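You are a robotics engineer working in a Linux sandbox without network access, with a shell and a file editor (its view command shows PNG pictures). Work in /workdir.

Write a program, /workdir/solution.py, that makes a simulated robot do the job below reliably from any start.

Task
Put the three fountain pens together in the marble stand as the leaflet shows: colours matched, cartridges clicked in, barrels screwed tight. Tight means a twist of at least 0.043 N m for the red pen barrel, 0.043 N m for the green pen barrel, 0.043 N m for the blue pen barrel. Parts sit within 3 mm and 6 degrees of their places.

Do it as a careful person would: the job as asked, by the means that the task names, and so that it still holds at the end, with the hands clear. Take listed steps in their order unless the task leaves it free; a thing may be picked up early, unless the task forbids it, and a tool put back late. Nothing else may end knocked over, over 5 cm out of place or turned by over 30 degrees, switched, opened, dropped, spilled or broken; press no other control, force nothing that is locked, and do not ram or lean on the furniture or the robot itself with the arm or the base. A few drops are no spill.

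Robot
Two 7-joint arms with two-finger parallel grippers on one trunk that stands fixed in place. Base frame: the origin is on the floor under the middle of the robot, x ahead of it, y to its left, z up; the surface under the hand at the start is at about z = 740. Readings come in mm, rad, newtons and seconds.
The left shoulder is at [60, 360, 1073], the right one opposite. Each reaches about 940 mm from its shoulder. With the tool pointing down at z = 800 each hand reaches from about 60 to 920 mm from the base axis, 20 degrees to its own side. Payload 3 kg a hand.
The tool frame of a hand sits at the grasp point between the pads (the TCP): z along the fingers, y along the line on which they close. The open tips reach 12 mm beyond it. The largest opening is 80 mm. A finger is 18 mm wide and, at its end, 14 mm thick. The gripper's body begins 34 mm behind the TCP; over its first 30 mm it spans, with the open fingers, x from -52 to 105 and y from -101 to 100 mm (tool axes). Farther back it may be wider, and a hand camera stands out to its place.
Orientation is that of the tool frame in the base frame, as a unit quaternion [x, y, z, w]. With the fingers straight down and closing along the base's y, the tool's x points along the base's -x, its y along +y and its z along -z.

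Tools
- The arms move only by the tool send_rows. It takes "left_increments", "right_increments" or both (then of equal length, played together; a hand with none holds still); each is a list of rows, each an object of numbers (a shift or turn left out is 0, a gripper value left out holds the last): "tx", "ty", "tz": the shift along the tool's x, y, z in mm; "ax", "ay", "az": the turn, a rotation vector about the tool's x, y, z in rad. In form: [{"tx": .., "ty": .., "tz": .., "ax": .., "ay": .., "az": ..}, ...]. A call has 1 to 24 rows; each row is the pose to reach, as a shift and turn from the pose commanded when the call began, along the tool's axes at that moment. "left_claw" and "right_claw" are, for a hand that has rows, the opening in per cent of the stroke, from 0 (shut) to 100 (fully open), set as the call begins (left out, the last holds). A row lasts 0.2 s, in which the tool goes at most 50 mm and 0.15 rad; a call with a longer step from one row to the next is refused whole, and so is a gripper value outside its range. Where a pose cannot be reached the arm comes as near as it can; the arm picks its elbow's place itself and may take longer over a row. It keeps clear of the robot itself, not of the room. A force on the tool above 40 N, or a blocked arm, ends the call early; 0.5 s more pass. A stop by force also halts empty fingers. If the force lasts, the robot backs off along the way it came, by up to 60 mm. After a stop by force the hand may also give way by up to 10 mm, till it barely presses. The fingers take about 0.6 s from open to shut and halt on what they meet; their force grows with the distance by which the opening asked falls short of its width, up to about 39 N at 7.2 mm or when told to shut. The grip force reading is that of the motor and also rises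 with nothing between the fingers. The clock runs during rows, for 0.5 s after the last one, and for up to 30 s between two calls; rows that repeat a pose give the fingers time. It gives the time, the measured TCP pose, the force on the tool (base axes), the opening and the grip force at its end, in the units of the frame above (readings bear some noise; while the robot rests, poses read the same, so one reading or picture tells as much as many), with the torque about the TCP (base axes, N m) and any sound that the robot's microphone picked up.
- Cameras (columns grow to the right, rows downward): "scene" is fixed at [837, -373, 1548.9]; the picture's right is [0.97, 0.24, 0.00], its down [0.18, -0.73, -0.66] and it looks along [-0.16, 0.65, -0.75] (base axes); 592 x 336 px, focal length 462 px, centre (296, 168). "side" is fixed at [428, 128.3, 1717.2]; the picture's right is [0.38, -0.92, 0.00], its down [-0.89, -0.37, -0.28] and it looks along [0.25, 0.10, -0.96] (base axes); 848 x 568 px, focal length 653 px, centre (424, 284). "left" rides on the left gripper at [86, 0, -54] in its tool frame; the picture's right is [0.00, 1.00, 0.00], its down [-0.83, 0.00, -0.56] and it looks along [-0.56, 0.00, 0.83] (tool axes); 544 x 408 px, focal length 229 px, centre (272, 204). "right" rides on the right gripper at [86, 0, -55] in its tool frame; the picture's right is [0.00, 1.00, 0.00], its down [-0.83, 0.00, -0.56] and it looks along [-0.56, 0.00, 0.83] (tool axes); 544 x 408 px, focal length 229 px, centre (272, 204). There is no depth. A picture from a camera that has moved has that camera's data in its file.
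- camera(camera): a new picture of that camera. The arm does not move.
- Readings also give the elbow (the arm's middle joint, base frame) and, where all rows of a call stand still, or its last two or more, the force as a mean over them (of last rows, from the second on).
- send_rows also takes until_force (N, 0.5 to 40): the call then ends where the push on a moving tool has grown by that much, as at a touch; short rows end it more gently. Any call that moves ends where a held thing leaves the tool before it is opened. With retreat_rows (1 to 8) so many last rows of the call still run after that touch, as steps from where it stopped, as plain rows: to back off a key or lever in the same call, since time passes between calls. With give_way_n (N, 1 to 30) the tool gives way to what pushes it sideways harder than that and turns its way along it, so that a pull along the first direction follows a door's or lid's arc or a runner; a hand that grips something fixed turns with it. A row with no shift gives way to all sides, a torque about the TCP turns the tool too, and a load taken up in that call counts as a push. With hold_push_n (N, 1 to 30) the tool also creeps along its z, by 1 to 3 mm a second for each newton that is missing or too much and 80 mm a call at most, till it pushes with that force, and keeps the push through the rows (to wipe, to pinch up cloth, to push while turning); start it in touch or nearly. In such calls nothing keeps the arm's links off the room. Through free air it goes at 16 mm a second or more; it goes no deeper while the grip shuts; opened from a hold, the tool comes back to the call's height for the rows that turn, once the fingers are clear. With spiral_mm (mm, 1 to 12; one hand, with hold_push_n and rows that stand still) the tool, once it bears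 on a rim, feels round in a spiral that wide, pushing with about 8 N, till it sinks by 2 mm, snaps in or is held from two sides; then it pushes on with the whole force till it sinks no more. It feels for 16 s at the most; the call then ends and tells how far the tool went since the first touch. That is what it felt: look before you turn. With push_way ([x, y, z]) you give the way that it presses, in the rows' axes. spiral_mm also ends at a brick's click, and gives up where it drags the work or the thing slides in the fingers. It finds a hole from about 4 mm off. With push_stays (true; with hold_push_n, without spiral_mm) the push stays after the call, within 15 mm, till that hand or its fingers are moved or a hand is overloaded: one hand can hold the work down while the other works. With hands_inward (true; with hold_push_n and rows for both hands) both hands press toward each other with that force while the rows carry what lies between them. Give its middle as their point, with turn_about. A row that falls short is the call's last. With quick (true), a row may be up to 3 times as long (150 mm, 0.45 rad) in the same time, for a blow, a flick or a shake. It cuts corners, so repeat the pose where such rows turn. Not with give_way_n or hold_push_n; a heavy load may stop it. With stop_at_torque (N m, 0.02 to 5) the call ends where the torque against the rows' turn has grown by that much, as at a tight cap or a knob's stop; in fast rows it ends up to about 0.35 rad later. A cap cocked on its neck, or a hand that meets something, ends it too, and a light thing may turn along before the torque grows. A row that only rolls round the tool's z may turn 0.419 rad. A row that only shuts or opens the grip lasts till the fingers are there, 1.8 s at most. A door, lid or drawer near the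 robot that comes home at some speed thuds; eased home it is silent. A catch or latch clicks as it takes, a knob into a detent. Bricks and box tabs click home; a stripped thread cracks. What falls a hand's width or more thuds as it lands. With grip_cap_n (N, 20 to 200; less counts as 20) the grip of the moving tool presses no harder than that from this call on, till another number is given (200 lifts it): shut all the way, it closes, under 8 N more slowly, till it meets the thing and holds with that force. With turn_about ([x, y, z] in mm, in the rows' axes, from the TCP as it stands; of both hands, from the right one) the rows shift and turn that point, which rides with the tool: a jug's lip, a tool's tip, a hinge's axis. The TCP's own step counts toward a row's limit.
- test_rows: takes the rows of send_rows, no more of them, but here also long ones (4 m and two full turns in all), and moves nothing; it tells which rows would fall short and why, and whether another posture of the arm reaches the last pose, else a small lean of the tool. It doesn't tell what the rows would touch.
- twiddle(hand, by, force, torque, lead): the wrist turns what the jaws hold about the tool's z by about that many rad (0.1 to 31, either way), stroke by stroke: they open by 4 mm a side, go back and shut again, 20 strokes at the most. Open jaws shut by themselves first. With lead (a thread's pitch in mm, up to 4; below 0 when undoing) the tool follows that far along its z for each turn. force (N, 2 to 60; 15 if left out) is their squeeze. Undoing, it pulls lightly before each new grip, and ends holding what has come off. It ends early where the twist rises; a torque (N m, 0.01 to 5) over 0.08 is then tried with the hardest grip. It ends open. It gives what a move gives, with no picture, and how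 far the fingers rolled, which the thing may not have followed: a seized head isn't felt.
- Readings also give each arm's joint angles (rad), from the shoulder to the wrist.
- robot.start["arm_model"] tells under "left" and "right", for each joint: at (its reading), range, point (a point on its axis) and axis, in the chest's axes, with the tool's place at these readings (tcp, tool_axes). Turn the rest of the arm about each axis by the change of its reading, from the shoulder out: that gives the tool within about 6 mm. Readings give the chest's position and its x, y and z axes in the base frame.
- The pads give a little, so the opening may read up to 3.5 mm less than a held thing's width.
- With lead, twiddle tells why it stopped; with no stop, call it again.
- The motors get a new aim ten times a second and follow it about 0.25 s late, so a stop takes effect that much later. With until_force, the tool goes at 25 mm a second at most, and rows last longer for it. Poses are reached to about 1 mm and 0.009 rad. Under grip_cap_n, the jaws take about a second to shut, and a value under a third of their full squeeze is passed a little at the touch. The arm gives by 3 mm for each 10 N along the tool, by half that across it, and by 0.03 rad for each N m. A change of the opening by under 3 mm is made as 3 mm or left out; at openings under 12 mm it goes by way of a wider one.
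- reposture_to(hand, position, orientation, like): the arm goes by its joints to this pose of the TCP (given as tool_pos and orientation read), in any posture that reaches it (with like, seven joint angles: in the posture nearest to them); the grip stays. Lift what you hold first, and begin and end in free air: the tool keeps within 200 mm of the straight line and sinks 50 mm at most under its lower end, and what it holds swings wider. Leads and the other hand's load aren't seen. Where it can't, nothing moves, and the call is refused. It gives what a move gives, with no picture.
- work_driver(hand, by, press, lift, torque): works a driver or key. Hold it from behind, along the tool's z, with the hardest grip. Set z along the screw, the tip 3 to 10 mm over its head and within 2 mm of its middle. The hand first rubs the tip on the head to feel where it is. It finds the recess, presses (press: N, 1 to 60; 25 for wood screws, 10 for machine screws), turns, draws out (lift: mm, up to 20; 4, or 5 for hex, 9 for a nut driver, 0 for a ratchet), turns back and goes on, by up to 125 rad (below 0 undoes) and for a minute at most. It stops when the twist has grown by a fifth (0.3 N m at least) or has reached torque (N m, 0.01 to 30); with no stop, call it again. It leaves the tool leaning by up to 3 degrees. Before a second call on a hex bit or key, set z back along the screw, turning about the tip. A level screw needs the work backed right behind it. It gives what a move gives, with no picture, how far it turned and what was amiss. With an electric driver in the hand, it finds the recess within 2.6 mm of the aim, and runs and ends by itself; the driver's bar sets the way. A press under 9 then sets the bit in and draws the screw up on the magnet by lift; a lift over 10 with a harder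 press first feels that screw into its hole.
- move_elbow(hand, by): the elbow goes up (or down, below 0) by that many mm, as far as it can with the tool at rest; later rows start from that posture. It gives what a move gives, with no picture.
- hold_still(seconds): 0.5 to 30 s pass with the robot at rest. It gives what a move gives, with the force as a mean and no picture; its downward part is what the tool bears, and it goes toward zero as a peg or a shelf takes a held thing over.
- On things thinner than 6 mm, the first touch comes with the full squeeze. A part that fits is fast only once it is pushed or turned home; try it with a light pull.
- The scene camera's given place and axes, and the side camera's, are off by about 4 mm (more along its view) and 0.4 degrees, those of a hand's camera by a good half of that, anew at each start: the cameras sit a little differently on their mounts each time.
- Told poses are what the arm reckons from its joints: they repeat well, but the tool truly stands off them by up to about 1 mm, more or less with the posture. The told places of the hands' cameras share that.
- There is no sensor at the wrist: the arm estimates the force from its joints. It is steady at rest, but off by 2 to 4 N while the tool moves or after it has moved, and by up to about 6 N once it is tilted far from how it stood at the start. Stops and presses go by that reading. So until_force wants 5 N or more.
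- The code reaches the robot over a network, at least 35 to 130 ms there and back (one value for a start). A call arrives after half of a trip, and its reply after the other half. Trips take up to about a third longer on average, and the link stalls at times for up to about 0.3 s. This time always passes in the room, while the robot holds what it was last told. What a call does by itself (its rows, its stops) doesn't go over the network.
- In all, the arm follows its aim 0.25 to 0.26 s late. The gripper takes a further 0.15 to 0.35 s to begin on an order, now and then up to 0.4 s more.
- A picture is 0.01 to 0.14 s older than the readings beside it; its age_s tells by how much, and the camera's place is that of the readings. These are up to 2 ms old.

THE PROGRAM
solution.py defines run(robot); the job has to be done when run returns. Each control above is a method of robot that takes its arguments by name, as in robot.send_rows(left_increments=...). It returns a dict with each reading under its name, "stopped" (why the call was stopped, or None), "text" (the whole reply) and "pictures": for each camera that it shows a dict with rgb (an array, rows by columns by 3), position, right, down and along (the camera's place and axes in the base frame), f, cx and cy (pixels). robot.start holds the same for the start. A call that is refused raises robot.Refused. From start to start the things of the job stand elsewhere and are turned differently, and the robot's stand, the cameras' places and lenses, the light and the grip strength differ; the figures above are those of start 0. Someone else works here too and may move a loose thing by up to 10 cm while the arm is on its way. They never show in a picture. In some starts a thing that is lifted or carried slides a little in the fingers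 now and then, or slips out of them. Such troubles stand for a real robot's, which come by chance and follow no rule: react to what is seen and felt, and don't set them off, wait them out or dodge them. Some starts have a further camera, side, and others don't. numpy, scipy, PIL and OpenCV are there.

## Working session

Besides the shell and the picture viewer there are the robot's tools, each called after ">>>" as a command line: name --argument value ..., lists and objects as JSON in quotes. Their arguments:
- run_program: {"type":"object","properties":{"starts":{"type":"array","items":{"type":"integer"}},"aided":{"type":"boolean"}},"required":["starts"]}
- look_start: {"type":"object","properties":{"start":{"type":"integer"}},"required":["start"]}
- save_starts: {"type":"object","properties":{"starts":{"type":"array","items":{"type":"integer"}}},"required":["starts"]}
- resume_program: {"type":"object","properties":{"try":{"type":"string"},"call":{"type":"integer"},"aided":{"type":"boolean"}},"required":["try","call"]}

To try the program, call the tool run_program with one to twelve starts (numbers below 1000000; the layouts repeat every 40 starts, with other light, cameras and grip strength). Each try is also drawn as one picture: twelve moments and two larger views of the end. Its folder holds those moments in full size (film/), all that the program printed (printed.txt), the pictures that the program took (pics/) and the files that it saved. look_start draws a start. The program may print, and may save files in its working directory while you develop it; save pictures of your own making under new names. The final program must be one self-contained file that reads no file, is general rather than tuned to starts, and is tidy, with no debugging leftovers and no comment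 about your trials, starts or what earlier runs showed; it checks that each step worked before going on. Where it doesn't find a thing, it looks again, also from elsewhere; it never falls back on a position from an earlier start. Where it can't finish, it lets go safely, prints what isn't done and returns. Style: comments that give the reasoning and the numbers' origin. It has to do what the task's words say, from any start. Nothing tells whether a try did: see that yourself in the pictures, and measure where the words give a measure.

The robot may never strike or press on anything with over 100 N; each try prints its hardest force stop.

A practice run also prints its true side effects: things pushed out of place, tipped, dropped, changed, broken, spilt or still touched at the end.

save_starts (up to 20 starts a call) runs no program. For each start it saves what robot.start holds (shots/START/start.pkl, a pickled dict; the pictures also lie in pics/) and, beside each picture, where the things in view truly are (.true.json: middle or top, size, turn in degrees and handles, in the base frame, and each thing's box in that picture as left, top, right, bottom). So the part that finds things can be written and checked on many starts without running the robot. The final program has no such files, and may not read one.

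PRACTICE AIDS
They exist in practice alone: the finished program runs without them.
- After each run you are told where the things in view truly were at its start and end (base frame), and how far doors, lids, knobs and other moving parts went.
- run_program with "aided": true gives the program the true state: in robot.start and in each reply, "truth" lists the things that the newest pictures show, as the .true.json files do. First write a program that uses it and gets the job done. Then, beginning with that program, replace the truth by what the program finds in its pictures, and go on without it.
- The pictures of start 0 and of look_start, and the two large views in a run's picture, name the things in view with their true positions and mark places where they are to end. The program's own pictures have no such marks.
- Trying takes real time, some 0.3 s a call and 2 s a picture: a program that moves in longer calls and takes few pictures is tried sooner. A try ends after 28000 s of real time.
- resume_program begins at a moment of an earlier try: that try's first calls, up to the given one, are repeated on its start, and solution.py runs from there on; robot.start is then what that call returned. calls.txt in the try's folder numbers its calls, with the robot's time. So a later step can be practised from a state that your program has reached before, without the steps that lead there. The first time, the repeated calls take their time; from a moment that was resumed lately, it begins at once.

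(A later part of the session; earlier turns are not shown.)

```bash
cd /workdir; cat src/a_head.py src/b_kit.py src/c_vision.py
```

```text
"""Assembles three fountain pens in their marble stand, in the leaflet's order.

All lengths are mm, angles rad, forces N, in the robot's base frame unless said otherwise.
"""
import copy
import itertools
import re

import cv2
import numpy as np
from scipy.spatial.transform import Rotation

X, Y, UP = np.eye(3)
DEGREE = np.pi / 180
TABLE = 740.0                       # height of the work surface, from the task


class Trouble(Exception):
    """A step did not work out; the text says what was seen or felt."""


# ---------------------------------------------------------------------------------------------
# Geometry

def turn(vector):
    return Rotation.from_rotvec(vector).as_matrix()


def turn_of(matrix):
    return Rotation.from_matrix(matrix).as_rotvec()


def norm(v):
    return float(np.linalg.norm(v))


def unit(v):
    return v / np.linalg.norm(v, axis=-1, keepdims=True)


def level(v):
    return v * [1, 1, 0]


def bearing(v):
    return np.arctan2(v[1], v[0])


def frame(z, x):
    """The axes with this z, and with x as near to the given one as can be."""
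    z = unit(np.asarray(z, float))
    x = unit(x - z * (z @ x))
    return np.array([x, np.cross(z, x), z]).T


class Pose:
    """A place and three axes (the columns). a @ b is b, given in a's axes, in the outer ones."""

    def __init__(self, place, axes):
        self.place, self.axes = np.array(place, float), np.array(axes, float)

    def __matmul__(self, other):
        return other.put(self.carry(other.place), self.axes @ other.axes)

    def put(self, place, axes):
        twin = copy.copy(self)
        twin.place, twin.axes = place, axes
        return twin

    def shifted(self, shift):
        return self.put(self.place + shift, self.axes)

    def inverse(self):
        return Pose(-self.place @ self.axes, self.axes.T)

    def carry(self, points):
        return self.place + points @ self.axes.T

    def local(self, points):
        return (points - self.place) @ self.axes

    @property
    def axis(self):
        return self.axes[:, 2]

    def at(self, along):
        return self.place + along * self.axis


def upright(place, spin=0.0):
    return Pose(place, turn(spin * UP))


class Hull:
    """The convex outline, seen from above, of some places: how far they reach in 24 directions."""
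    WAYS = turn(np.outer(np.arange(24) * np.pi / 12, UP)) @ X

    def __init__(self, places):
        reach = np.asarray(places) @ self.WAYS.T
        self.bounds = reach.max(0)
        self.middle = self.bounds @ self.WAYS / 12

    def excess(self, points):
        return (points @ self.WAYS.T - self.bounds).max(-1)


# ---------------------------------------------------------------------------------------------
# The kit. Every part is round, so it is given by its radius along its axis. The axis runs from
# the nib's end to the barrel's, and 0 is the part's middle.

COLOURS = ('red', 'green', 'blue')              # the sockets' order along the stand's x
KINDS = ('section', 'cartridge', 'barrel')      # the leaflet's order
HALF_LENGTH = {'section': 31.0, 'cartridge': 30.0, 'barrel': 44.0}
RADIUS = {'section': 7.5, 'cartridge': 3.5, 'barrel': 7.5}
# The coloured stretch of each part, as (place on the axis, radius). Only this is looked for:
# gold, black and white change too much with the light and with what lies behind them.
PAINT = {
    'section': [(-11.0, 5.05), (5.0, 5.9), (5.0, 7.7), (17.0, 7.7)],
    'cartridge': [(-23.0, 3.55), (30.0, 3.55), (30.0, 0.0)],
    'barrel': [(-42.0, 7.35), (15.0, 7.25), (31.0, 6.7), (44.0, 5.2)],
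    'ring': [(0.0, 16.7), (1.0, 16.7), (8.0, 0.0)],
}
SOCKET_PITCH = 68.0
RING_HEIGHT = TABLE + 22.5          # the coloured rings lie on the marble
RIM_HEIGHT = TABLE + 62.0           # top of the brass sockets
RACK_HEIGHT = TABLE + 21.0          # cartridges stand 16 deep in it, barrels on pegs on it
# Height of each part's middle as it is laid out, and when it has been set into its pen.
LAID_OUT = {'section': TABLE + 21.3, 'cartridge': RACK_HEIGHT + 14.0, 'barrel': RACK_HEIGHT + 44.0}
SEATED = {'section': RIM_HEIGHT - 5.0, 'cartridge': RIM_HEIGHT + 44.0, 'barrel': RIM_HEIGHT + 61.0}
THREAD_TURNS, THREAD_PITCH = 4.0, 0.75          # from resting on the thread to the barrel's stop


class Thing(Pose):
    """A part or the stand: its middle, its axes (z is its own axis) and its coloured shapes."""

    def __init__(self, kind, colour, place, axes, sunk=0.0, pivot=0.0):
        super().__init__(place, axes)
        self.kind, self.colour = kind, colour
        self.sunk = sunk            # so much of its lower end is hidden in a hole
        self.pivot = pivot          # the place on its axis that it would tilt about
        self.fallen = False         # then its height and tilt are not known beforehand

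    def __str__(self):
        return f'{self.colour} {self.kind}' if self.colour else self.kind

    @property
    def name(self):
        return self.kind, self.colour

    @property
    def stands(self):
        return self.axis[2] > 0.9

    def moved(self, step):
        """A copy that is shifted by step[:3] and turned by step[3:], along its own axes."""
        axes = self.axes @ turn(step[3:])
        return self.put(self.carry(step[:3] + self.pivot * UP) - self.pivot * axes[:, 2], axes)

    def shapes(self):
        """(colour, offset, profile) of each coloured shape."""
        if self.kind == 'stand':
            return [(c, X * SOCKET_PITCH * (i - 1), PAINT['ring']) for i, c in enumerate(COLOURS)]
        low = self.sunk - HALF_LENGTH[self.kind]
        profile = PAINT[self.kind]
        first = max(i for i, (s, _) in enumerate(profile) if i == 0 or s <= low)
        start = (max(low, profile[first][0]), profile[first][1])
        return [(self.colour, np.zeros(3), [start] + profile[first + 1:])]

    def balls(self):
        """Rows of (x, y, z, radius) that fill the thing, for keeping clear of it."""
        if self.kind == 'stand':    # a slab of 200 by 60 with three tubes of 16 across
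            local = [(x, y, 0, 0) for x in range(-100, 101, 10) for y in range(-30, 31, 10)]
            local += [(SOCKET_PITCH * i, 0, RIM_HEIGHT - RING_HEIGHT - z, 8)
                      for i in (-1, 0, 1) for z in range(7, 40, 6)]
        else:
            radius = RADIUS[self.kind]
            end = HALF_LENGTH[self.kind] - radius
            local = [(0, 0, s, radius) for s in np.linspace(-end, end, 13)]
            if self.kind == 'section':      # only its step is that thick
                local = [(0, 0, s, radius if 8 < s < 16 else 4.0 + 2.0 * (s > -12)) for s in range(-27, 26, 4)]
        local = np.array(local, float)
        return np.column_stack([self.carry(local[:, :3]), local[:, 3]])


def laid_out(kind, colour, spin=0.0):
    """A part as it lies in the tray or stands in the rack, yet without its place on the table."""
    if kind == 'section':
        return Thing(kind, colour, LAID_OUT[kind] * UP, frame(turn(spin * UP) @ X, UP))
    sunk = max(RACK_HEIGHT - LAID_OUT[kind] + HALF_LENGTH[kind], 0.0)
    return Thing(kind, colour, LAID_OUT[kind] * UP, np.eye(3), sunk)


def fallen(kind, colour, support, spin):
    """A part that lies on something of that height, yet without its place on the table."""
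    part = Thing(kind, colour, (support + RADIUS[kind]) * UP, frame(turn(spin * UP) @ X, UP))
    part.fallen = True
    return part


def seated(stand, kind, colour):
    """A part in its pen. The section is loose in its socket, so the pen tilts about the rim."""
    socket = stand.carry(X * SOCKET_PITCH * (COLOURS.index(colour) - 1))
    sunk = {'section': 36.0, 'cartridge': 12.0, 'barrel': 0.0}[kind]
    return Thing(kind, colour, level(socket) + SEATED[kind] * UP, np.eye(3), sunk, RIM_HEIGHT - SEATED[kind])


# ---------------------------------------------------------------------------------------------
# Seeing

def sample(image, pixels):
    """The image's values at these points (pixel i has its middle at i + 0.5), 0 outside it."""
    flat = (pixels.reshape(-1, 2) - 0.5).astype(np.float32)
    rows = -(-len(flat) // 1024)    # cv2.remap takes maps of under 32768 a side
    grid = np.resize(flat, (rows, 1024, 2))
    values = cv2.remap(image, grid, None, cv2.INTER_LINEAR)
    return values.reshape(rows * 1024, -1)[:len(flat)].reshape(pixels.shape[:-1] + image.shape[2:])


class View:
    """One picture. mount is the camera's shift and turn off its told pose, in its own axes;
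    it is shared by all pictures of that camera, so a calibration corrects earlier ones too.
    blinds holds the corners of boxes that block the sight."""

    def __init__(self, picture, mount, blinds=()):
        self.mount = mount
        self.told = Pose(picture['position'], np.transpose([picture[k] for k in ('right', 'down', 'along')]))
        self.focal = picture['f']
        self.centre = np.array([picture['cx'], picture['cy']])
        self.rgb = np.asarray(picture['rgb'], np.float32)
        # Ratios of the channels don't depend on brightness. Table, wood, marble and brass all
        # lie near ln(R/G) + ln(B/G) = 0 with R >= G >= B; each tint runs from 0 at that band's
        # edge to 1 at the paint's own ratio. Adding 8 grey levels quiets the grain in the dark.
        log = np.log(cv2.GaussianBlur(self.rgb, (0, 0), 0.6) + 8.0)
        r, b = log[..., 0] - log[..., 1], log[..., 2] - log[..., 1]
        self.tint = {'red': np.clip((np.minimum(r + b, r) - 0.22) / 0.4, 0, 1),
                     'green': np.clip(np.minimum(-r, -b) / 0.35, 0, 1),
                     'blue': np.clip((np.minimum(b, b - r) - 0.02) / 0.3, 0, 1)}
        self.free = np.pad(np.ones(np.subtract(r.shape, 8), np.float32), 4)
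        for corners in blinds:
            cv2.fillConvexPoly(self.free, cv2.convexHull(self.project(corners).astype(np.int32)), 0)

    def pose(self, step=np.zeros(6)):
        mount = self.mount + step
        return self.told @ Pose(mount[:3], turn(mount[3:]))

    def project(self, points, step=np.zeros(6)):
        local = self.pose(step).local(points)
        return self.centre + self.focal * local[..., :2] / np.maximum(local[..., 2:], 1e-3)

    def shows(self, pixels):
        return sample(self.free, pixels) > 0.99


def outline(profile, eye, spacing, sunk=False):
    """Points on the edge of a round coloured shape seen from eye, both in the shape's axes, and
    beside each point one a little along the edge and one a little inside the colour."""
    across = max(np.hypot(eye[0], eye[1]), 1e-6)

    def point(s, r, phi):
        phi = phi + bearing(eye)
        return np.stack(np.broadcast_arrays(r * np.cos(phi), r * np.sin(phi), s), -1)

    # Each band of the surface faces the eye within an angle +-seen around the eye's bearing.
    bands = list(zip(profile, profile[1:]))
    seen = [np.arccos(np.clip((r0 * (s1 - s0) + (r1 - r0) * (eye[2] - s0))
                              / max(across * (s1 - s0), 1e-9), -1, 1))
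            for (s0, r0), (s1, r1) in bands]
    edge, along, inside = [], [], []
    for i, ((s0, r0), (s1, r1)) in enumerate(bands):
        if 0 < seen[i] < np.pi:     # the band's two flanks
            count = max(2, int((s1 - s0) / spacing))
            t = (np.arange(count) + 0.5) / count
            for phi in (seen[i], -seen[i]):
                s, r = s0 + t * (s1 - s0), r0 + t * (r1 - r0)
                edge.append(point(s, r, phi))
                along.append(point(s + 0.01 * (s1 - s0), r + 0.01 * (r1 - r0), phi))
                inside.append(point(s, r, 0.7 * phi))
    for i, (s, r) in enumerate(profile):    # the arcs where a band in sight meets one that isn't
        below, above = ([0.0] + seen)[i], (seen + [0.0])[i]
        low, high = sorted((below, above))
        count = int(r * (high - low) / spacing + 0.5)
        # The colour goes on beyond a step, and beyond a lower end that is seen from below or in a hole.
        step = sum(s == other for other, radius in profile if radius) > 1 or (i == 0 and (sunk or eye[2] < s))
        if count and not step:
            s_in, r_in = profile[i - 1 if below > above else i + 1]
            for side in (1, -1):
                phi = side * (low + (high - low) * (np.arange(count) + 0.5) / count)
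                edge.append(point(s, r, phi))
                along.append(point(s, r, phi + 0.02))
                inside.append(point(s + 0.05 * (s_in - s), r + 0.05 * (r_in - r), phi))
    if not edge:
        return np.zeros((3, 0, 3))
    return np.array([np.concatenate(part) for part in (edge, along, inside)])


class Edges:
    """Where a view shows the edge of a thing's colour, searched across the expected outline."""

    def __init__(self, thing, view, reach):
        self.view = view
        eye = thing.local(view.pose().place)
        spacing = max(1.0, 1.5 * norm(eye) / view.focal)
        offsets = np.arange(-reach - 2.0, reach + 2.1, 0.5)
        points, normals, found, self.expected = [], [], [], 0
        for colour, offset, profile in thing.shapes():
            local = outline(profile, eye - offset, spacing, thing.sunk > 0) + offset
            if not local.size:
                continue
            edge, along, inside = view.project(thing.carry(local))
            keep = view.shows(edge) & (np.abs(along - edge).sum(1) > 1e-6)
            if not keep.any():
                continue
            self.expected += keep.sum()
            edge, tangent = edge[keep], unit((along - edge)[keep])
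            normal = tangent[:, ::-1] * [1, -1]
            normal *= np.where(((edge - inside[keep]) * normal).sum(1) < 0, -1, 1)[:, None]
            # The colour ends where the tint drops most, the nearer place winning a tie.
            tint = sample(view.tint[colour], edge[:, None] + offsets[:, None] * normal[:, None])
            drop = tint[:, :-8] - tint[:, 8:]
            steep = tint[:, 3:-5] - tint[:, 5:-3]
            best = np.argmax(drop + steep - 0.3 * np.abs(offsets[4:-4]) / reach, axis=1)
            good = drop[np.arange(len(best)), best] > 0.3
            rough = edge + offsets[4:-4][best, None] * normal
            # The tint's edge shifts with the background's brightness. The half-way mix of the
            # two sides' colours doesn't, and the sum of the mix across the edge gives its place.
            cut = sample(view.rgb, rough[:, None] + np.linspace(-2.5, 2.5, 11)[:, None] * normal[:, None])
            inner, outer = cut[:, :2].mean(1), cut[:, -2:].mean(1)
            contrast = inner - outer
            mix = ((cut - outer[:, None]) * contrast[:, None]).sum(2) / ((contrast ** 2).sum(1)[:, None] + 1)
            shift = 0.5 * np.clip(mix[:, 2:-2], 0, 1).sum(1) - 1.75
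            points.append(local[0][keep][good])
            normals.append(normal[good])
            found.append((rough + shift[:, None] * normal)[good])
        self.points, self.normals, self.found = (
            np.concatenate(a) if a else np.zeros((0, n))
            for a, n in ((points, 3), (normals, 2), (found, 2)))

    def misses(self, thing, camera_step=np.zeros(6)):
        """How many pixels the thing's outline lies outside each edge that was found."""
        pixels = self.view.project(thing.carry(self.points), camera_step)
        return ((pixels - self.found) * self.normals).sum(1)


def agreement(thing, views):
    """The share of the thing's outline that the views show within a pixel of where it should be."""
    edges = [Edges(thing, view, 2.0) for view in views]
    hits = sum((np.abs(e.misses(thing)) < 1.0).sum() for e in edges)
    return hits / max(sum(e.expected for e in edges), 20)


def fit(things, leeways, views, mount_leeway=None, reaches=(7.0, 4.0, 2.0, 2.0)):
    """Moves the things till their outlines lie on the edges in the views. A leeway holds the
    likely error of each of the six numbers of Thing.moved. With mount_leeway, the mount of the
    views' camera is fitted along with them."""
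    leeway = np.concatenate(list(leeways) + [np.full(6, 1e-9) if mount_leeway is None else mount_leeway])
    steps = np.zeros((len(things) + 1, 6))
    probe = np.diag([0.05] * 3 + [5e-4] * 3)
    for reach in reaches:
        edges = [(i, Edges(thing.moved(steps[i]), view, reach))
                 for i, thing in enumerate(things) for view in views]
        for _ in range(3):
            matrix = np.diag(leeway ** -2.0)
            pull = matrix @ steps.ravel()
            for i, edge in edges:
                if not len(edge.points):
                    continue
                now = things[i].moved(steps[i])
                miss = edge.misses(now)
                slope = np.zeros((len(miss), len(things) + 1, 6))
                for k, nudge in enumerate(probe):
                    slope[:, i, k] = (edge.misses(things[i].moved(steps[i] + nudge)) - miss) / nudge[k]
                    if mount_leeway is not None:
                        slope[:, -1, k] = (edge.misses(now, nudge) - miss) / nudge[k]
                slope = slope.reshape(len(miss), -1)
                # Cauchy weights shed hidden and wrong edges. Neighbouring edge points err alike,
                # so each counts as if it were off by 1.5 pixels.
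                weight = 1 / (1 + (miss / (0.3 * reach)) ** 2) / 1.5 ** 2
                matrix += slope.T @ (weight[:, None] * slope)
                pull += slope.T @ (weight * miss)
            change = -np.linalg.solve(matrix, pull).reshape(-1, 6)
            steps += change
            if mount_leeway is not None:
                views[0].mount += change[-1]
    return [thing.moved(step) for thing, step in zip(things, steps)]


def likeness(thing, places, views):
    """For each of the places: how much more the thing's colour shows inside its outline than
    beside it if it stood there. It is the mean over the views that show the place, of which
    there must be two if there are two views."""
    scores, shown = [], []
    for view in views:
        inner, outer = [], []
        for colour, offset, profile in thing.shapes():
            middles = places + thing.axes @ offset
            (s0, r0), (s1, _) = profile[0], profile[-1]
            if thing.kind == 'stand':
                around = np.array([turn(UP * a)[:, 0] for a in np.arange(8) * np.pi / 4])
                inside, beside = (middles[:, None] + r * around for r in (r0 - 3.0, r0 + 5.0))
            else:
                along = np.array([*np.linspace(s0 + 2, s1 - 2, 6), s0 - 9, s1 + 9])
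                core = middles[:, None] + along[:, None] * thing.axis
                aside = unit(np.cross(thing.axis, core - view.pose().place) + 1e-9)
                front = core + r0 * np.cross(thing.axis, aside)
                inside, ends = front[:, :6], np.stack([front[:, 6], core[:, 7]], axis=1)
                aside = aside[:, :6] * (RADIUS[thing.kind] + 3.0)
                beside = np.concatenate([core[:, :6] + aside, core[:, :6] - aside, ends, ends], axis=1)
            inner.append(sample(view.tint[colour], view.project(inside)).mean(1))
            outer.append(sample(view.tint[colour], view.project(beside)).mean(1))
        scores.append(np.mean(inner, 0) - np.mean(outer, 0) - np.std(inner, 0))
        shown.append(view.shows(view.project(places)))
    count = np.sum(shown, axis=0)
    return np.sum(np.multiply(scores, shown), axis=0) / np.maximum(count, 1) * (count >= min(2, len(views)))


def search(poses, views, middle, span, count=6):
    """The likeliest few places, within span of middle, for a thing in one of these poses.
    Each pose is a Thing at the right height. Drawings on the leaflet fall away where there
    are two views, as they don't lie at that height in both."""
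    steps = np.arange(-span, span, 2.5)
    grid = np.stack(np.meshgrid(steps + middle[0], steps + middle[1], [0.0]), -1).reshape(-1, 3)
    colour, _, profile = poses[0].shapes()[len(poses[0].shapes()) // 2]
    near = [cv2.dilate(view.tint[colour], np.ones((15, 15) if poses[0].kind == 'stand' else (3, 3)))
            for view in views]
    core = (profile[0][0] + profile[-1][0]) / 2
    found, spots = [], {}
    for pose in poses:
        height = round(pose.at(core)[2], 1)
        if height not in spots:     # only where the middle of its colour falls on that colour
            hits = sum(sample(image, view.project(grid + height * UP)) > 0.5
                       for image, view in zip(near, views))
            spots[height] = grid[hits >= min(2, len(views))] + height * UP
        if len(spots[height]):
            places = spots[height] - core * pose.axis
            score = likeness(pose, places, views)
            found += [(score[i], pose, places[i]) for i in np.argsort(-score)[:40] if score[i] > 0.2]
    best = []
    for score, pose, place in sorted(found, key=lambda item: -item[0]):
        if len(best) < count and all(norm(place - b.place) > 8 or pose.axis @ b.axis < 0 for b in best):
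            best.append(pose.put(place, pose.axes))
    return best
```

```bash
cd /workdir; cat src/d_arm.py
```

```text
# ---------------------------------------------------------------------------------------------
# The arms

PAD = 3.4                           # the pads' middle lies so far beyond the TCP
TIP = 12.0                          # and their ends so far
EMPTY = 3.0                         # the thinnest part is 7 wide, and the pads give by up to 3.5
ROW_KEYS = ('tx', 'ty', 'tz', 'ax', 'ay', 'az')
ROW_SHIFT, ROW_TURN = 40.0, 0.145   # just under what send_rows allows a row
TOUCH = 8.0                         # above the 2 to 6 N by which the force reading may be off


def hand_boxes(opening):
    """The hand as boxes (low corner, high corner) in tool axes. The first five are in sight of
    its camera."""
    boxes = []
    for side in (1, -1):
        inner = side * opening / 2
        boxes += [[(-9, inner, -10), (9, inner + side * 14, TIP)],          # finger's end
                  [(-10.5, inner, -34), (10.5, inner + side * 27, -10)]]    # finger's root
    boxes += [[(-22, -101, -50), (22, 101, -34)], [(-32, -101, -100), (32, 101, -50)],  # body
              [(-52, -15, -85), (-28, 15, -47)], [(30, -17, -100), (115, 17, -45)],     # plug, camera
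              [(-45, -45, -290), (45, 45, -100)]]                                       # wrist
    return np.sort(np.array(boxes, float), axis=1)


def corners(boxes):
    return np.array([list(itertools.product(*box.T)) for box in boxes])


def clearance(pose, opening, balls):
    """The narrowest gap between a hand at this pose and the balls."""
    boxes = hand_boxes(opening)
    points = pose.local(balls[:, :3])[:, None]
    outside = np.maximum(np.maximum(boxes[:, 0] - points, points - boxes[:, 1]), 0)
    return np.min(np.linalg.norm(outside, axis=2) - balls[:, 3:], initial=1000.0)


def grasp(along, pitch, spin=0.0, depth=PAD):
    """The tool's pose in a part's axes, with the pads at that place on its axis. At pitch 0 the
    hand comes over the part's upper end; at 90 degrees it comes from the side, along the part's
    x turned by spin, with its camera toward the nib's end."""
    axes = turn(spin * UP) @ np.diag([-1.0, 1.0, -1.0]) @ turn(-pitch * Y)
    return Pose(along * UP - depth * axes[:, 2], axes)


class Arm:
    """One arm with its hand and camera."""

    def __init__(self, robot, hand):
        self.robot, self.hand = robot, hand
        model = robot.start['arm_model'][hand]
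        chest = Pose(robot.start['chest position'], np.transpose(robot.start['chest axes']))
        self.zero, self.limits = np.array(model['at']), np.array(model['range']).T
        self.points = chest.carry(np.array(model['point']))
        self.directions = unit(np.array(model['axis']) @ chest.axes.T)
        tool = np.transpose(model['tool_axes'])
        self.tool = chest @ Pose(model['tcp'], frame(tool[:, 2], tool[:, 0]))
        self.shoulder = self.points[1]
        self.side = np.sign(self.shoulder[1])
        self.mount = np.zeros(6)
        self.calibrated = False
        self.hold = None            # the part in the fingers, in tool axes
        self.room = None            # a Hull of the places that are known to be free
        self.clicked = False
        self.read(robot.start)
        self.aim = self.pose        # the commanded pose, which rows are reckoned from

    def __str__(self):
        return f'{self.hand} hand'

    def read(self, reply):
        axes = Rotation.from_quat(reply[f'{self.hand}_orientation']).as_matrix()
        self.pose = Pose(reply[f'{self.hand}_tool_pos'], axes)
        self.joints = np.array(reply[f'{self.hand}_joint angles'])
        self.force = np.array(reply[f'{self.hand}_force'])
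        self.opening = reply[f'{self.hand}_grip_width']
        self.stopped = reply['stopped']
        self.clicked |= bool(re.search('heard:.*(snap|click)', reply['text']))

    def call(self, control, goal, **arguments):
        try:
            self.read(getattr(self.robot, control)(**arguments))
        except self.robot.Refused as refusal:
            raise Trouble(f'the {self} could not move: {refusal}') from None
        # A free move ends within about 1 mm of its goal, off by a new amount each time.
        self.aim = self.pose if self.stopped or norm(goal.place - self.pose.place) > 1.5 else goal
        if self.hold and self.opening < EMPTY:
            part, self.hold = self.hold, None
            raise Trouble(f'the {part} has slipped out of the {self}')

    def outward(self, place):
        return unit(level(place - self.shoulder))

    # Kinematics

    def forward(self, joints):
        """For rows of joint angles: the TCP's place and axes, and each joint's point and axis."""
        axes, shift = np.tile(np.eye(3), (len(joints), 1, 1)), np.zeros((len(joints), 3))
        points, directions = [], []
        for i in range(7):
            points.append(axes @ self.points[i] + shift)
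            directions.append(axes @ self.directions[i])
            spin = turn(directions[i] * (joints[:, i:i + 1] - self.zero[i]))
            axes = spin @ axes
            shift = np.einsum('nij,nj->ni', spin, shift - points[i]) + points[i]
        return (axes @ self.tool.place + shift, axes @ self.tool.axes,
                np.stack(points, 1), np.stack(directions, 1))

    def postures(self, poses, guess=None):
        """Joint angles for each pose, and what each posture costs: infinite where the pose is out
        of reach, and rising as the elbow straightens, a joint nears its stop or the arm juts out."""
        places, axes = np.array([p.place for p in poses]), np.array([p.axes for p in poses])
        if guess is not None:
            return self.solve(places, axes, guess)
        guess = np.tile([0.0, 0.3, 0.0, 1.8, 0.0, 1.0, 0.0], (len(poses), 1))   # elbow up
        guess[:, 0] = bearing((places - self.shoulder).T) * self.directions[0, 2]
        rest = Rotation.from_matrix(self.forward(guess)[1].transpose(0, 2, 1) @ axes).as_quat()
        roll = 2 * np.arctan2(rest[:, 2], rest[:, 3]) * np.sign(self.directions[6] @ self.tool.axis)
        middle = self.limits[:, 6].mean()
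        roll = (roll - middle + np.pi) % (2 * np.pi) - np.pi
        guess[:, 6] = middle + roll
        joints, costs = self.solve(places, axes, guess)
        # The hand can't roll all the way round. Near the gap, the other way round may be better.
        again = np.flatnonzero(np.abs(roll) > 2.2)
        if len(again):
            guess[:, 6] -= 2 * np.pi * np.sign(roll)
            other, cost = self.solve(places[again], axes[again], guess[again])
            better = cost < costs[again]
            joints[again[better]], costs[again[better]] = other[better], cost[better]
        return joints, costs

    def solve(self, places, axes, guess):
        joints = np.array(guess, float)
        easy = self.limits + [[0.5], [-0.5]]
        easy[0, 3] = 1.2            # the elbow is straight at 0.47
        for step in range(50):
            # The spare freedom keeps the joints in their easy ranges, and else tips the elbow toward
            # the other arm, away from any side wall. The way to do that flips as the elbow passes
            # over the shoulder, at -0.25 of the second joint.
            wish = np.clip(joints, *easy) - joints
            wish[:, 2] = np.clip(-0.25 - joints[:, 1], -0.2, 0.2) - joints[:, 2]
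            weight = (wish != 0) * np.array([2, 2, 0.5, 6, 2, 2, 2]) * 1000 * (step < 40)
            place, now, points, directions = self.forward(joints)
            miss = np.hstack([places - place, 200 * turn_of(axes @ now.transpose(0, 2, 1))])
            error = np.linalg.norm(miss, axis=1)
            slope = np.concatenate([np.cross(directions, place[:, None] - points), 200 * directions], 2)
            matrix = slope @ slope.transpose(0, 2, 1) + np.eye(7) * (weight + 10 + 3 * error[:, None])[:, None]
            pull = np.einsum('nij,nj->ni', slope, miss) + weight * wish
            change = np.linalg.solve(matrix, pull[..., None])[..., 0]
            joints += change * 0.3 / np.maximum(np.abs(change).max(1, keepdims=True), 0.3)
            joints[:, 3] = np.maximum(joints[:, 3], 0.6)
        room = np.minimum(joints - self.limits[0], self.limits[1] - joints).min(1)
        # At an elbow angle of 0.8 the arm has 10 mm left, more than the model is off by.
        cost = 10 * np.maximum(1.2 - joints[:, 3], 0) + 10 * np.maximum(0.35 - room, 0)
        # Walls and the leaflet aren't looked for. Being flat, they lie outside the hull of free
        # places, and a wall about 100 beyond it at the nearest. Elbow and wrist are 150 thick.
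        hand = np.einsum('nij,kj->nki', axes, corners(hand_boxes(0.0)[4:]).reshape(-1, 3)) + places[:, None]
        out = np.maximum(self.room.excess(hand).max(1), self.room.excess(points[:, (3, 5)]).max(1) + 75)
        cost += np.maximum(out - 55, 0) / 25 + np.maximum(out - 85, 0) / 2
        return joints, np.where((error < 1) & (room > 0.12) & (joints[:, 3] > 0.8), cost, np.inf)

    # Moves

    def follow(self, poses, **options):
        """Sends the poses as rows, in as many calls as it takes. True if nothing stopped it."""
        for first in range(0, len(poses), 24):
            batch = poses[first:first + 24]
            steps = [self.aim.inverse() @ pose for pose in batch]
            rows = [dict(zip(ROW_KEYS, map(float, [*s.place, *turn_of(s.axes)]))) for s in steps]
            self.call('send_rows', batch[-1], **{f'{self.hand}_increments': rows}, **options)
            if self.stopped:
                return False
        return True

    def route(self, *legs):
        """Poses along straight legs, each given as (goal, longest step)."""
        poses = [self.aim]
        for goal, step in legs:
            start = poses[-1]
            shift, spin = goal.place - start.place, turn_of(goal.axes @ start.axes.T)
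            count = int(max(norm(shift) / step, norm(spin) / ROW_TURN)) + 1
            poses += [Pose(start.place + t * shift, turn(t * spin) @ start.axes)
                      for t in np.arange(1, count + 1) / count]
        return poses[1:]

    def move(self, goal, step=ROW_SHIFT):
        if not self.follow(self.route((goal, step))):
            raise Trouble(f'the {self} was stopped: {self.stopped}')

    def feel(self, *legs):
        """Goes along the legs till it touches something. Returns the way left to the last goal."""
        self.follow(self.route(*legs), until_force=TOUCH)
        return norm(legs[-1][0].place - self.pose.place)

    def push(self, poses, force, **options):
        """Follows the poses while it presses straight down with that force."""
        self.follow(poses, hold_push_n=force, push_way=(-UP @ self.aim.axes).tolist(), **options)

    def ease(self, force):
        """Takes a push off again: under it, the commanded pose lies 0.6 mm a newton lower."""
        self.follow([self.aim.shifted(0.55 * force * UP)])

    def grip(self, opening, lift=0.0):
        self.follow([self.aim.shifted(lift * UP)], **{f'{self.hand}_claw': opening / 0.8})

    def reposture(self, goal, joints):
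        self.call('reposture_to', goal, hand=self.hand, position=goal.place.tolist(), like=joints.tolist(),
                  orientation=Rotation.from_matrix(goal.axes).as_quat().tolist())
        if self.stopped:
            raise Trouble(f'the {self} was stopped: {self.stopped}')

    def lowest(self, pose):
        """The height of the lowest point of the hand and of what it holds, at that pose."""
        low = pose.carry(corners(hand_boxes(30.0)))[..., 2].min()
        if self.hold:
            balls = (pose @ self.hold).balls()
            low = min(low, (balls[:, 2] - balls[:, 3]).min())
        return low

    def above(self, pose, floor):
        return pose.shifted(max(floor - self.lowest(pose), 0) * UP)

    def travel(self, goal, floor, back=130.0):
        """Goes to a pose in free air, staying above the floor. It goes by its joints, as rows let
        the elbow wander, and in stretches short enough to keep the point that far back from the
        TCP near a straight line. With the hand's middle, neither of its ends swings wide."""
        (last,), (cost,) = self.postures([goal])
        if np.isinf(cost):
            raise Trouble(f'the {self} cannot reach {goal.place.round()}')
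        if self.lowest(self.pose) < floor - 5:
            self.move(self.above(self.aim, floor))
        start, shift = self.pose.at(-back), goal.at(-back) - self.pose.at(-back)
        change = last - self.joints
        count = int(max(norm(shift) / 220, np.abs(change[:6]).max() / 0.9, abs(change[6]) / 1.6,
                        norm(goal.axis - self.pose.axis) / 0.5)) + 1
        shares = np.arange(1, count + 1) / count
        blend = self.joints + shares[:, None] * change
        poses = [self.above(Pose(start + t * shift + back * axes[:, 2], axes), floor + 15)  # the way sags
                 for t, axes in zip(shares[:-1], self.forward(blend)[1])] + [goal]
        for pose, joints, cost in zip(poses, *self.postures(poses, blend)):
            if np.isfinite(cost) or pose is goal:
                self.reposture(pose, last if pose is goal else joints)

    def look(self):
        picture = self.robot.camera(camera=self.hand)['pictures'][self.hand]
        return View(picture, self.mount, self.pose.carry(corners(hand_boxes(self.opening)[:5])))
```

```bash
cd /workdir; cat src/e_scene.py
```

```text
# ---------------------------------------------------------------------------------------------
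# Where things are

FIXED = 1e-6                        # leeway of a number that is not to be fitted
MOUNT_LEEWAY = np.array([2.5] * 3 + [0.005] * 3)    # a hand camera's error, from the task


def leeway(thing, views):
    """A thing at rest may be anywhere on its support, but its height and tilt are known. Those
    of a fallen part are measured, which takes more than one view."""
    if thing.kind == 'stand':
        return np.array([9, 9, 0.3, 0.002, 0.002, 0.1])
    if thing.pivot:                 # in a pen, which has some play in its socket
        return np.array([1, 1, 1.5, 0.04, 0.04, FIXED])
    if thing.stands:
        return np.array([9, 9, 0.7, 0.01, 0.01, FIXED])
    if thing.fallen and len(views) > 1:
        return np.array([5, 9, 9, 0.2, 0.1, FIXED])
    return np.array([0.7, 9, 9, 0.2, 0.01, FIXED])


def confirm(thing, views):
    """The thing fitted to the views, or None if they don't show it about there. Its outline is
    never all in sight, but a wrong match covers less than half of it or is no match in colour."""
    seen, = fit([thing], [leeway(thing, views)], views)
    outlined = agreement(seen, views) > 0.45
    colour = likeness(seen, seen.place[None], views)[0]
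    if thing.kind == 'stand':       # one of its rings may be out of sight
        return seen if outlined else None
    # In a pen, little of the colour may show; but then its place is known, so that little will do.
    return seen if colour > (0.25 if outlined else 0.6 if thing.pivot else np.inf) else None


def find(poses, views, middle, span):
    """The things in one of these poses that the views show within span of middle, best first."""
    found = [confirm(guess, views) for guess in search(poses, views, middle, span)]
    return sorted(filter(None, found), key=lambda thing: -agreement(thing, views))


def stand_poses():
    return [Thing('stand', None, RING_HEIGHT * UP, turn(a * DEGREE * UP)) for a in range(0, 360, 4)]


def part_poses(name, has_fallen):
    spins = np.arange(0, 360, 10) * DEGREE
    poses = [laid_out(*name, spin) for spin in (spins if name[0] == 'section' else [0.0])]
    if has_fallen:                  # onto the table, or onto the marble, tray or rack
        poses += [fallen(*name, support, spin) for support in (TABLE, TABLE + 10, RACK_HEIGHT) for spin in spins]
    return poses


class Scene:
    """What is known of the stand and the parts. A part's name is (kind, colour)."""

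    def __init__(self):
        self.stand = None
        self.loose = {}             # name: Thing
        self.places = {}            # name: where it was laid out
        self.homes = {}             # name: balls for the piece of tray or rack at that place
        self.handled = set()        # the parts that have been touched, so they may have fallen
        self.seated = set()         # those that sit in their pens
        self.fast = set()           # those of them that need no more pushing or turning
        self.decoys = []            # (name, place) where a closer look showed no such part

    def seat(self, name):
        return seated(self.stand, *name)

    def things(self):
        return [self.stand, *self.loose.values(), *map(self.seat, self.seated)] if self.stand else []

    def note(self, part):
        self.loose[part.name] = part
        if not part.fallen:
            top = RACK_HEIGHT if part.stands else TABLE + 10
            patch = [(x, y, top, 0) for x in range(-25, 26, 10) for y in range(-25, 26, 10)]
            peg = [(0, 0, top + z, 4) for z in range(0, 45, 6) if part.kind == 'barrel']
            self.places[part.name] = part.place
            self.homes[part.name] = np.array(patch + peg) + [*level(part.place), 0]

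    def disprove(self, part):
        self.decoys.append((part.name, part.place))
        for notes in (self.loose,) if part.fallen else (self.loose, self.places, self.homes):
            notes.pop(part.name, None)

    def balls(self, part):
        """Everything that a hand at this part has to keep clear of: not the part and what holds it."""
        balls = np.vstack([t.balls() for t in self.things() if t.name != part.name]
                          + [home for name, home in self.homes.items()
                             if part.stands or part.fallen or name[0] != 'section'])
        return balls[np.hypot(*(balls[:, :2] - part.place[:2]).T) > 6 * part.stands]

    def spots(self):
        return np.vstack([self.stand.balls()[:, :3], *self.places.values(), *(t.place for t in self.things())])

    def floor(self):
        """The height above which a hand may travel: 20 over the barrels or the tallest pen."""
        tops = [SEATED[kind] + HALF_LENGTH[kind] for kind, _ in self.seated]
        return max(tops + [LAID_OUT['barrel'] + HALF_LENGTH['barrel']]) + 20

    def adopt(self, names, views, middle):
        """Looks for these parts. Barrels come first, since a stretch of one can pass for a
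        smaller part of its colour."""
        for name in sorted(names, key=lambda name: -KINDS.index(name[0])):
            if name in self.handled and confirm(self.seat(name), views):
                self.loose.pop(name, None)
                self.seated.add(name)
                continue
            taken = [self.seat(name)] + [t for t in self.things() if t.colour == name[1] and t.name != name]
            found = [part for part in find(part_poses(name, name in self.handled), views, middle, 560)
                     if all(norm(level(part.place - other.place)) > 15 for other in taken)]
            found.sort(key=lambda part: sum(n == name and norm(part.place - p) < 20 for n, p in self.decoys))
            if found:
                self.note(found[0])


# ---------------------------------------------------------------------------------------------
# Choosing how to hold things

OPENING = 26.0                      # 5 mm of room on each side of the thickest part
SPINS = np.arange(0, 360, 15) * DEGREE
# A hand that leans outward reaches farther: its wrist lies 200 mm behind the TCP.
PITCHES = np.array([0, 12, 24, 36, 48, -12, -24, -36, -48]) * DEGREE
SIDEWAYS = 90 * DEGREE
STROKE_STEP = 7.5 * DEGREE
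# Places for a grip from the side. The section's middle one is its thick step, between the tray's
# ribs; the low ones leave 3 mm between two hands' fingers, which are 18 wide.
MIDDLE_GRIP = {'section': 10.0, 'cartridge': 0.0, 'barrel': 5.0}
LOW_GRIP = {'section': -11.0, 'cartridge': -21.0, 'barrel': -25.0}


def top_grip(kind, pitch):
    """Where the pads go for a grip over the upper end: on a cartridge high enough for the hand's
    body to pass over the pens, on a barrel below its taper, on a section as low as the socket's
    rim allows (2.5 above it, which is 5 above the section's middle)."""
    if kind == 'section':
        return 7.5 + (TIP - PAD) * np.cos(pitch) + 9 * abs(np.sin(pitch))
    return {'cartridge': 24.0, 'barrel': 25.0}[kind]


def lean_cost(pitch):
    return abs(pitch) / (16 * DEGREE) + 0.5 * (pitch < 0)


def rate(scene, arm, part, poses, rise=None):
    """What each of these tool poses at the part costs; infinite if the arm can't get there, or
    straight up from there by rise (by default, till the part is above the floor)."""
    rise = scene.floor() - part.balls()[:, 2].min() + RADIUS[part.kind] if rise is None else rise
    costs = arm.postures(poses + [pose.shifted(rise * UP) for pose in poses])[1].reshape(2, -1).max(0)
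    balls, hand = scene.balls(part), corners(hand_boxes(OPENING))
    for i in np.flatnonzero(np.isfinite(costs)):
        points = poses[i].carry(hand)
        gap = min(clearance(poses[i], OPENING, balls), points[4:, :, 2].min() - TABLE - 10)
        costs[i] += max(12 - gap, 0) / 2 if gap > 2 else np.inf
    return costs


def best_seat(scene, arm, name, hold):
    """(cost, tool pose) of the best way to set a part that is held like this into its pen."""
    seat = scene.seat(name)
    poses = [upright(seat.place, spin) @ hold.inverse() for spin in SPINS]
    costs = rate(scene, arm, seat, poses)
    return costs.min(), poses[costs.argmin()]


def pitch_costs(scene, arm, name):
    return {pitch: best_seat(scene, arm, name, grasp(top_grip(name[0], pitch), pitch).inverse())[0]
            + lean_cost(pitch) for pitch in PITCHES}


def pick_options(part):
    """(cost, pitch, grasp) of the ways to take a part from above."""
    if part.stands:
        return [(0.0, pitch, grasp(top_grip(part.kind, pitch), pitch, spin))
                for pitch in PITCHES for spin in SPINS]
    options = []
    for way, lean, roll in itertools.product((1, -1), range(-48, 49, 6), range(-15, 16, 5)):
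        pitch, spin = way * (SIDEWAYS + lean * DEGREE), (90 + 90 * way + roll) * DEGREE
        along = MIDDLE_GRIP[part.kind]
        # The fingers' lowest corner stays 1 over the table, or 2 under a part that lies in the tray.
        room = min(part.place[2] - TABLE - 1, RADIUS[part.kind] + 2)
        pose = part @ grasp(along, pitch, spin)
        short = part.place[2] - room - pose.carry(corners(hand_boxes(OPENING)[:4]))[..., 2].min()
        depth = PAD + max(short, 0) / abs(pose.axis[2])
        if depth < TIP - 1.5:
            cost = abs(lean) / 10 + abs(roll) / 6 + 2 * (way < 0) + (depth - PAD) / 4
            options.append((cost, pitch, grasp(along, pitch, spin, depth)))
    return options


def plan_fetch(scene, arms, part):
    """Who picks the part, and with which grasp. The first arm is preferred."""
    options = pick_options(part)
    seats = {arm: pitch_costs(scene, arm, part.name) for arm in arms}
    plans = []
    for picker in arms:
        costs = rate(scene, picker, part, [part @ way for _, _, way in options])
        for (cost, pitch, way), reach, setter in (
                (o, c, s) for o, c in zip(options, costs) for s in arms):
            if picker is setter and part.stands:
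                cost += seats[setter][pitch]
            else:                   # it has to change hands, which is worth a long detour to avoid
                cost += min(seats[setter].values()) + 10 + 10 * (picker is not setter)
            plans.append((cost + reach + 5 * (setter is not arms[0]), picker, way))
    cost, picker, way = min(plans, key=lambda plan: plan[0])
    if np.isinf(cost):
        raise Trouble(f'no hand can bring the {part} to its socket')
    return picker, way


def plan_regrip(scene, arms, part):
    """The arm and the grasp for taking hold of a part that stands in its pen."""
    ways = [(lean_cost(pitch), way) for _, pitch, way in pick_options(part)]
    plans = [(lean + cost + 5 * (arm is not arms[0]), arm, way) for arm in arms
             for (lean, way), cost in zip(ways, rate(scene, arm, part, [part @ way for _, way in ways]))]
    cost, arm, way = min(plans, key=lambda plan: plan[0])
    if np.isinf(cost):
        raise Trouble(f'no hand can reach the {part}')
    return arm, way


def within_reach(scene, arms, colour):
    """Whether a hand can set the pen's parts in, with some reach to spare for turning them."""
    return all(min(min(pitch_costs(scene, arm, (kind, colour)).values()) for arm in arms) < 6
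               for kind in KINDS if (kind, colour) not in scene.fast)


def can_drag(scene):
    """A cartridge is in the way of a hand that would take hold of its socket."""
    return any(('cartridge', colour) not in scene.seated for colour in COLOURS)


def plan_drag(scene, arm):
    """The socket to pull the stand by, the grasp on it, and a shift of 40 toward the shoulder
    that keeps the stand clear of the other things. The nearest socket pulls it straight."""
    sockets = [Thing('section', colour, level(scene.seat(('section', colour)).place) + (RIM_HEIGHT - 31) * UP, np.eye(3))
               for colour in COLOURS if ('cartridge', colour) not in scene.seated]
    socket = min(sockets, key=lambda socket: norm(socket.place - arm.shoulder))
    others = np.vstack([*scene.homes.values(), *(part.balls() for part in scene.loose.values())])

    def hindrance(angle):
        moved = scene.stand.balls()[:, None, :2] - 40 * (turn(angle * UP) @ arm.outward(socket.place))[:2]
        return max(25 - np.linalg.norm(moved - others[:, :2], axis=2).min(), 0) + 5 * abs(angle)

    shift = -40 * turn(min(np.arange(-45, 46, 15) * DEGREE, key=hindrance) * UP) @ arm.outward(socket.place)
    return socket, plan_regrip(scene, [arm], socket)[1], shift


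def plan_stroke(scene, arms, colour):
    """The arm and the grasps, in the barrel's axes, of one clockwise stroke about the pen. It is
    as long as reach and room allow, up to half a turn, as rolling the hand drifts the elbow."""
    barrel, plans = scene.seat(('barrel', colour)), []
    for arm, pitch in itertools.product(arms, PITCHES):
        ring = [grasp(top_grip('barrel', pitch) - 1, pitch, -a) for a in np.arange(48) * STROKE_STEP]
        costs = np.tile(rate(scene, arm, barrel, [barrel @ way for way in ring], rise=40), 2)
        for first, count in itertools.product(range(48), range(5, 26, 2)):
            cost = costs[first:first + count].mean() + lean_cost(pitch) + 60 / count
            plans.append((cost + 5 * (arm is not arms[0]), arm, (2 * ring)[first:first + count]))
    cost, arm, stroke = min(plans, key=lambda plan: plan[0])
    if np.isinf(cost):
        raise Trouble(f'no hand can turn the {barrel}')
    return arm, stroke


def drawn_back(pose, distance=60.0):
    return pose.shifted(-distance * pose.axis)


def facing_grasp(hold, along, pitch):
    """A grasp, in the held part's axes, that comes from the side away from the holding hand."""
    holder_pitch = hold.inverse().axis[0]
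    return grasp(along, pitch, np.pi * ((holder_pitch > -0.01) == (pitch >= 0)))


def next_grasp(giver, grips):
    """The grasp for the first of the grips (along, pitch) that leaves 2 mm between the two hands."""
    grid = np.array(list(itertools.product(np.linspace(0, 1, 7), repeat=3)))
    points = np.vstack([low + grid * (high - low) for low, high in hand_boxes(giver.opening)])
    balls = np.column_stack([points, np.zeros(len(points))])
    for grip in grips:
        way = facing_grasp(giver.hold, *grip)
        if clearance(giver.hold @ way, OPENING, balls) > 2:
            return way
    raise Trouble(f'there is no room for a second hand on the {giver.hold}')


def plan_meeting(scene, giver, taker, way):
    """The giver's pose for a hand-over: the part upright over the kit, so that nothing can fall
    off the table, and each hand on its own side. Where the giver is already will do best."""
    height = scene.floor() + 140    # a camera hangs 115 below a hand that points sideways
    flipped = giver.hold.inverse().axis[0] <= -0.01
    kit, poses, costs = Hull(scene.spots()), [], []
    for x, y, yaw in itertools.product(range(440, 881, 40), range(-480, 481, 40), (0, -20, 20, -40, 40)):
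        off = kit.excess(np.array([x, y, 0]))
        if off < 60:
            spin = (yaw - 90 * giver.side + 180 * flipped) * DEGREE
            pose = giver.above(upright([x, y, height], spin) @ giver.hold.inverse(), scene.floor())
            stays = norm(pose.place - giver.aim.place) < 15 and norm(pose.axes - giver.aim.axes) < 0.2
            poses.append(giver.aim if stays else pose)
            costs.append(max(off + 40, 0) / 15 + abs(yaw) / 20 - 8 * stays)
    takes = [pose @ giver.hold @ way for pose in poses]
    over = [pose @ giver.hold @ facing_grasp(giver.hold, 30.0, 0.0) for pose in poses]
    costs = np.array(costs) + np.minimum(giver.postures(over)[1], 5)
    for arm, places in ((giver, poses), (taker, takes)):
        costs += np.maximum(arm.postures(places)[1], arm.postures([drawn_back(p) for p in places])[1])
    if np.isinf(costs.min()):
        raise Trouble('the hands cannot meet')
    return poses[costs.argmin()]
```

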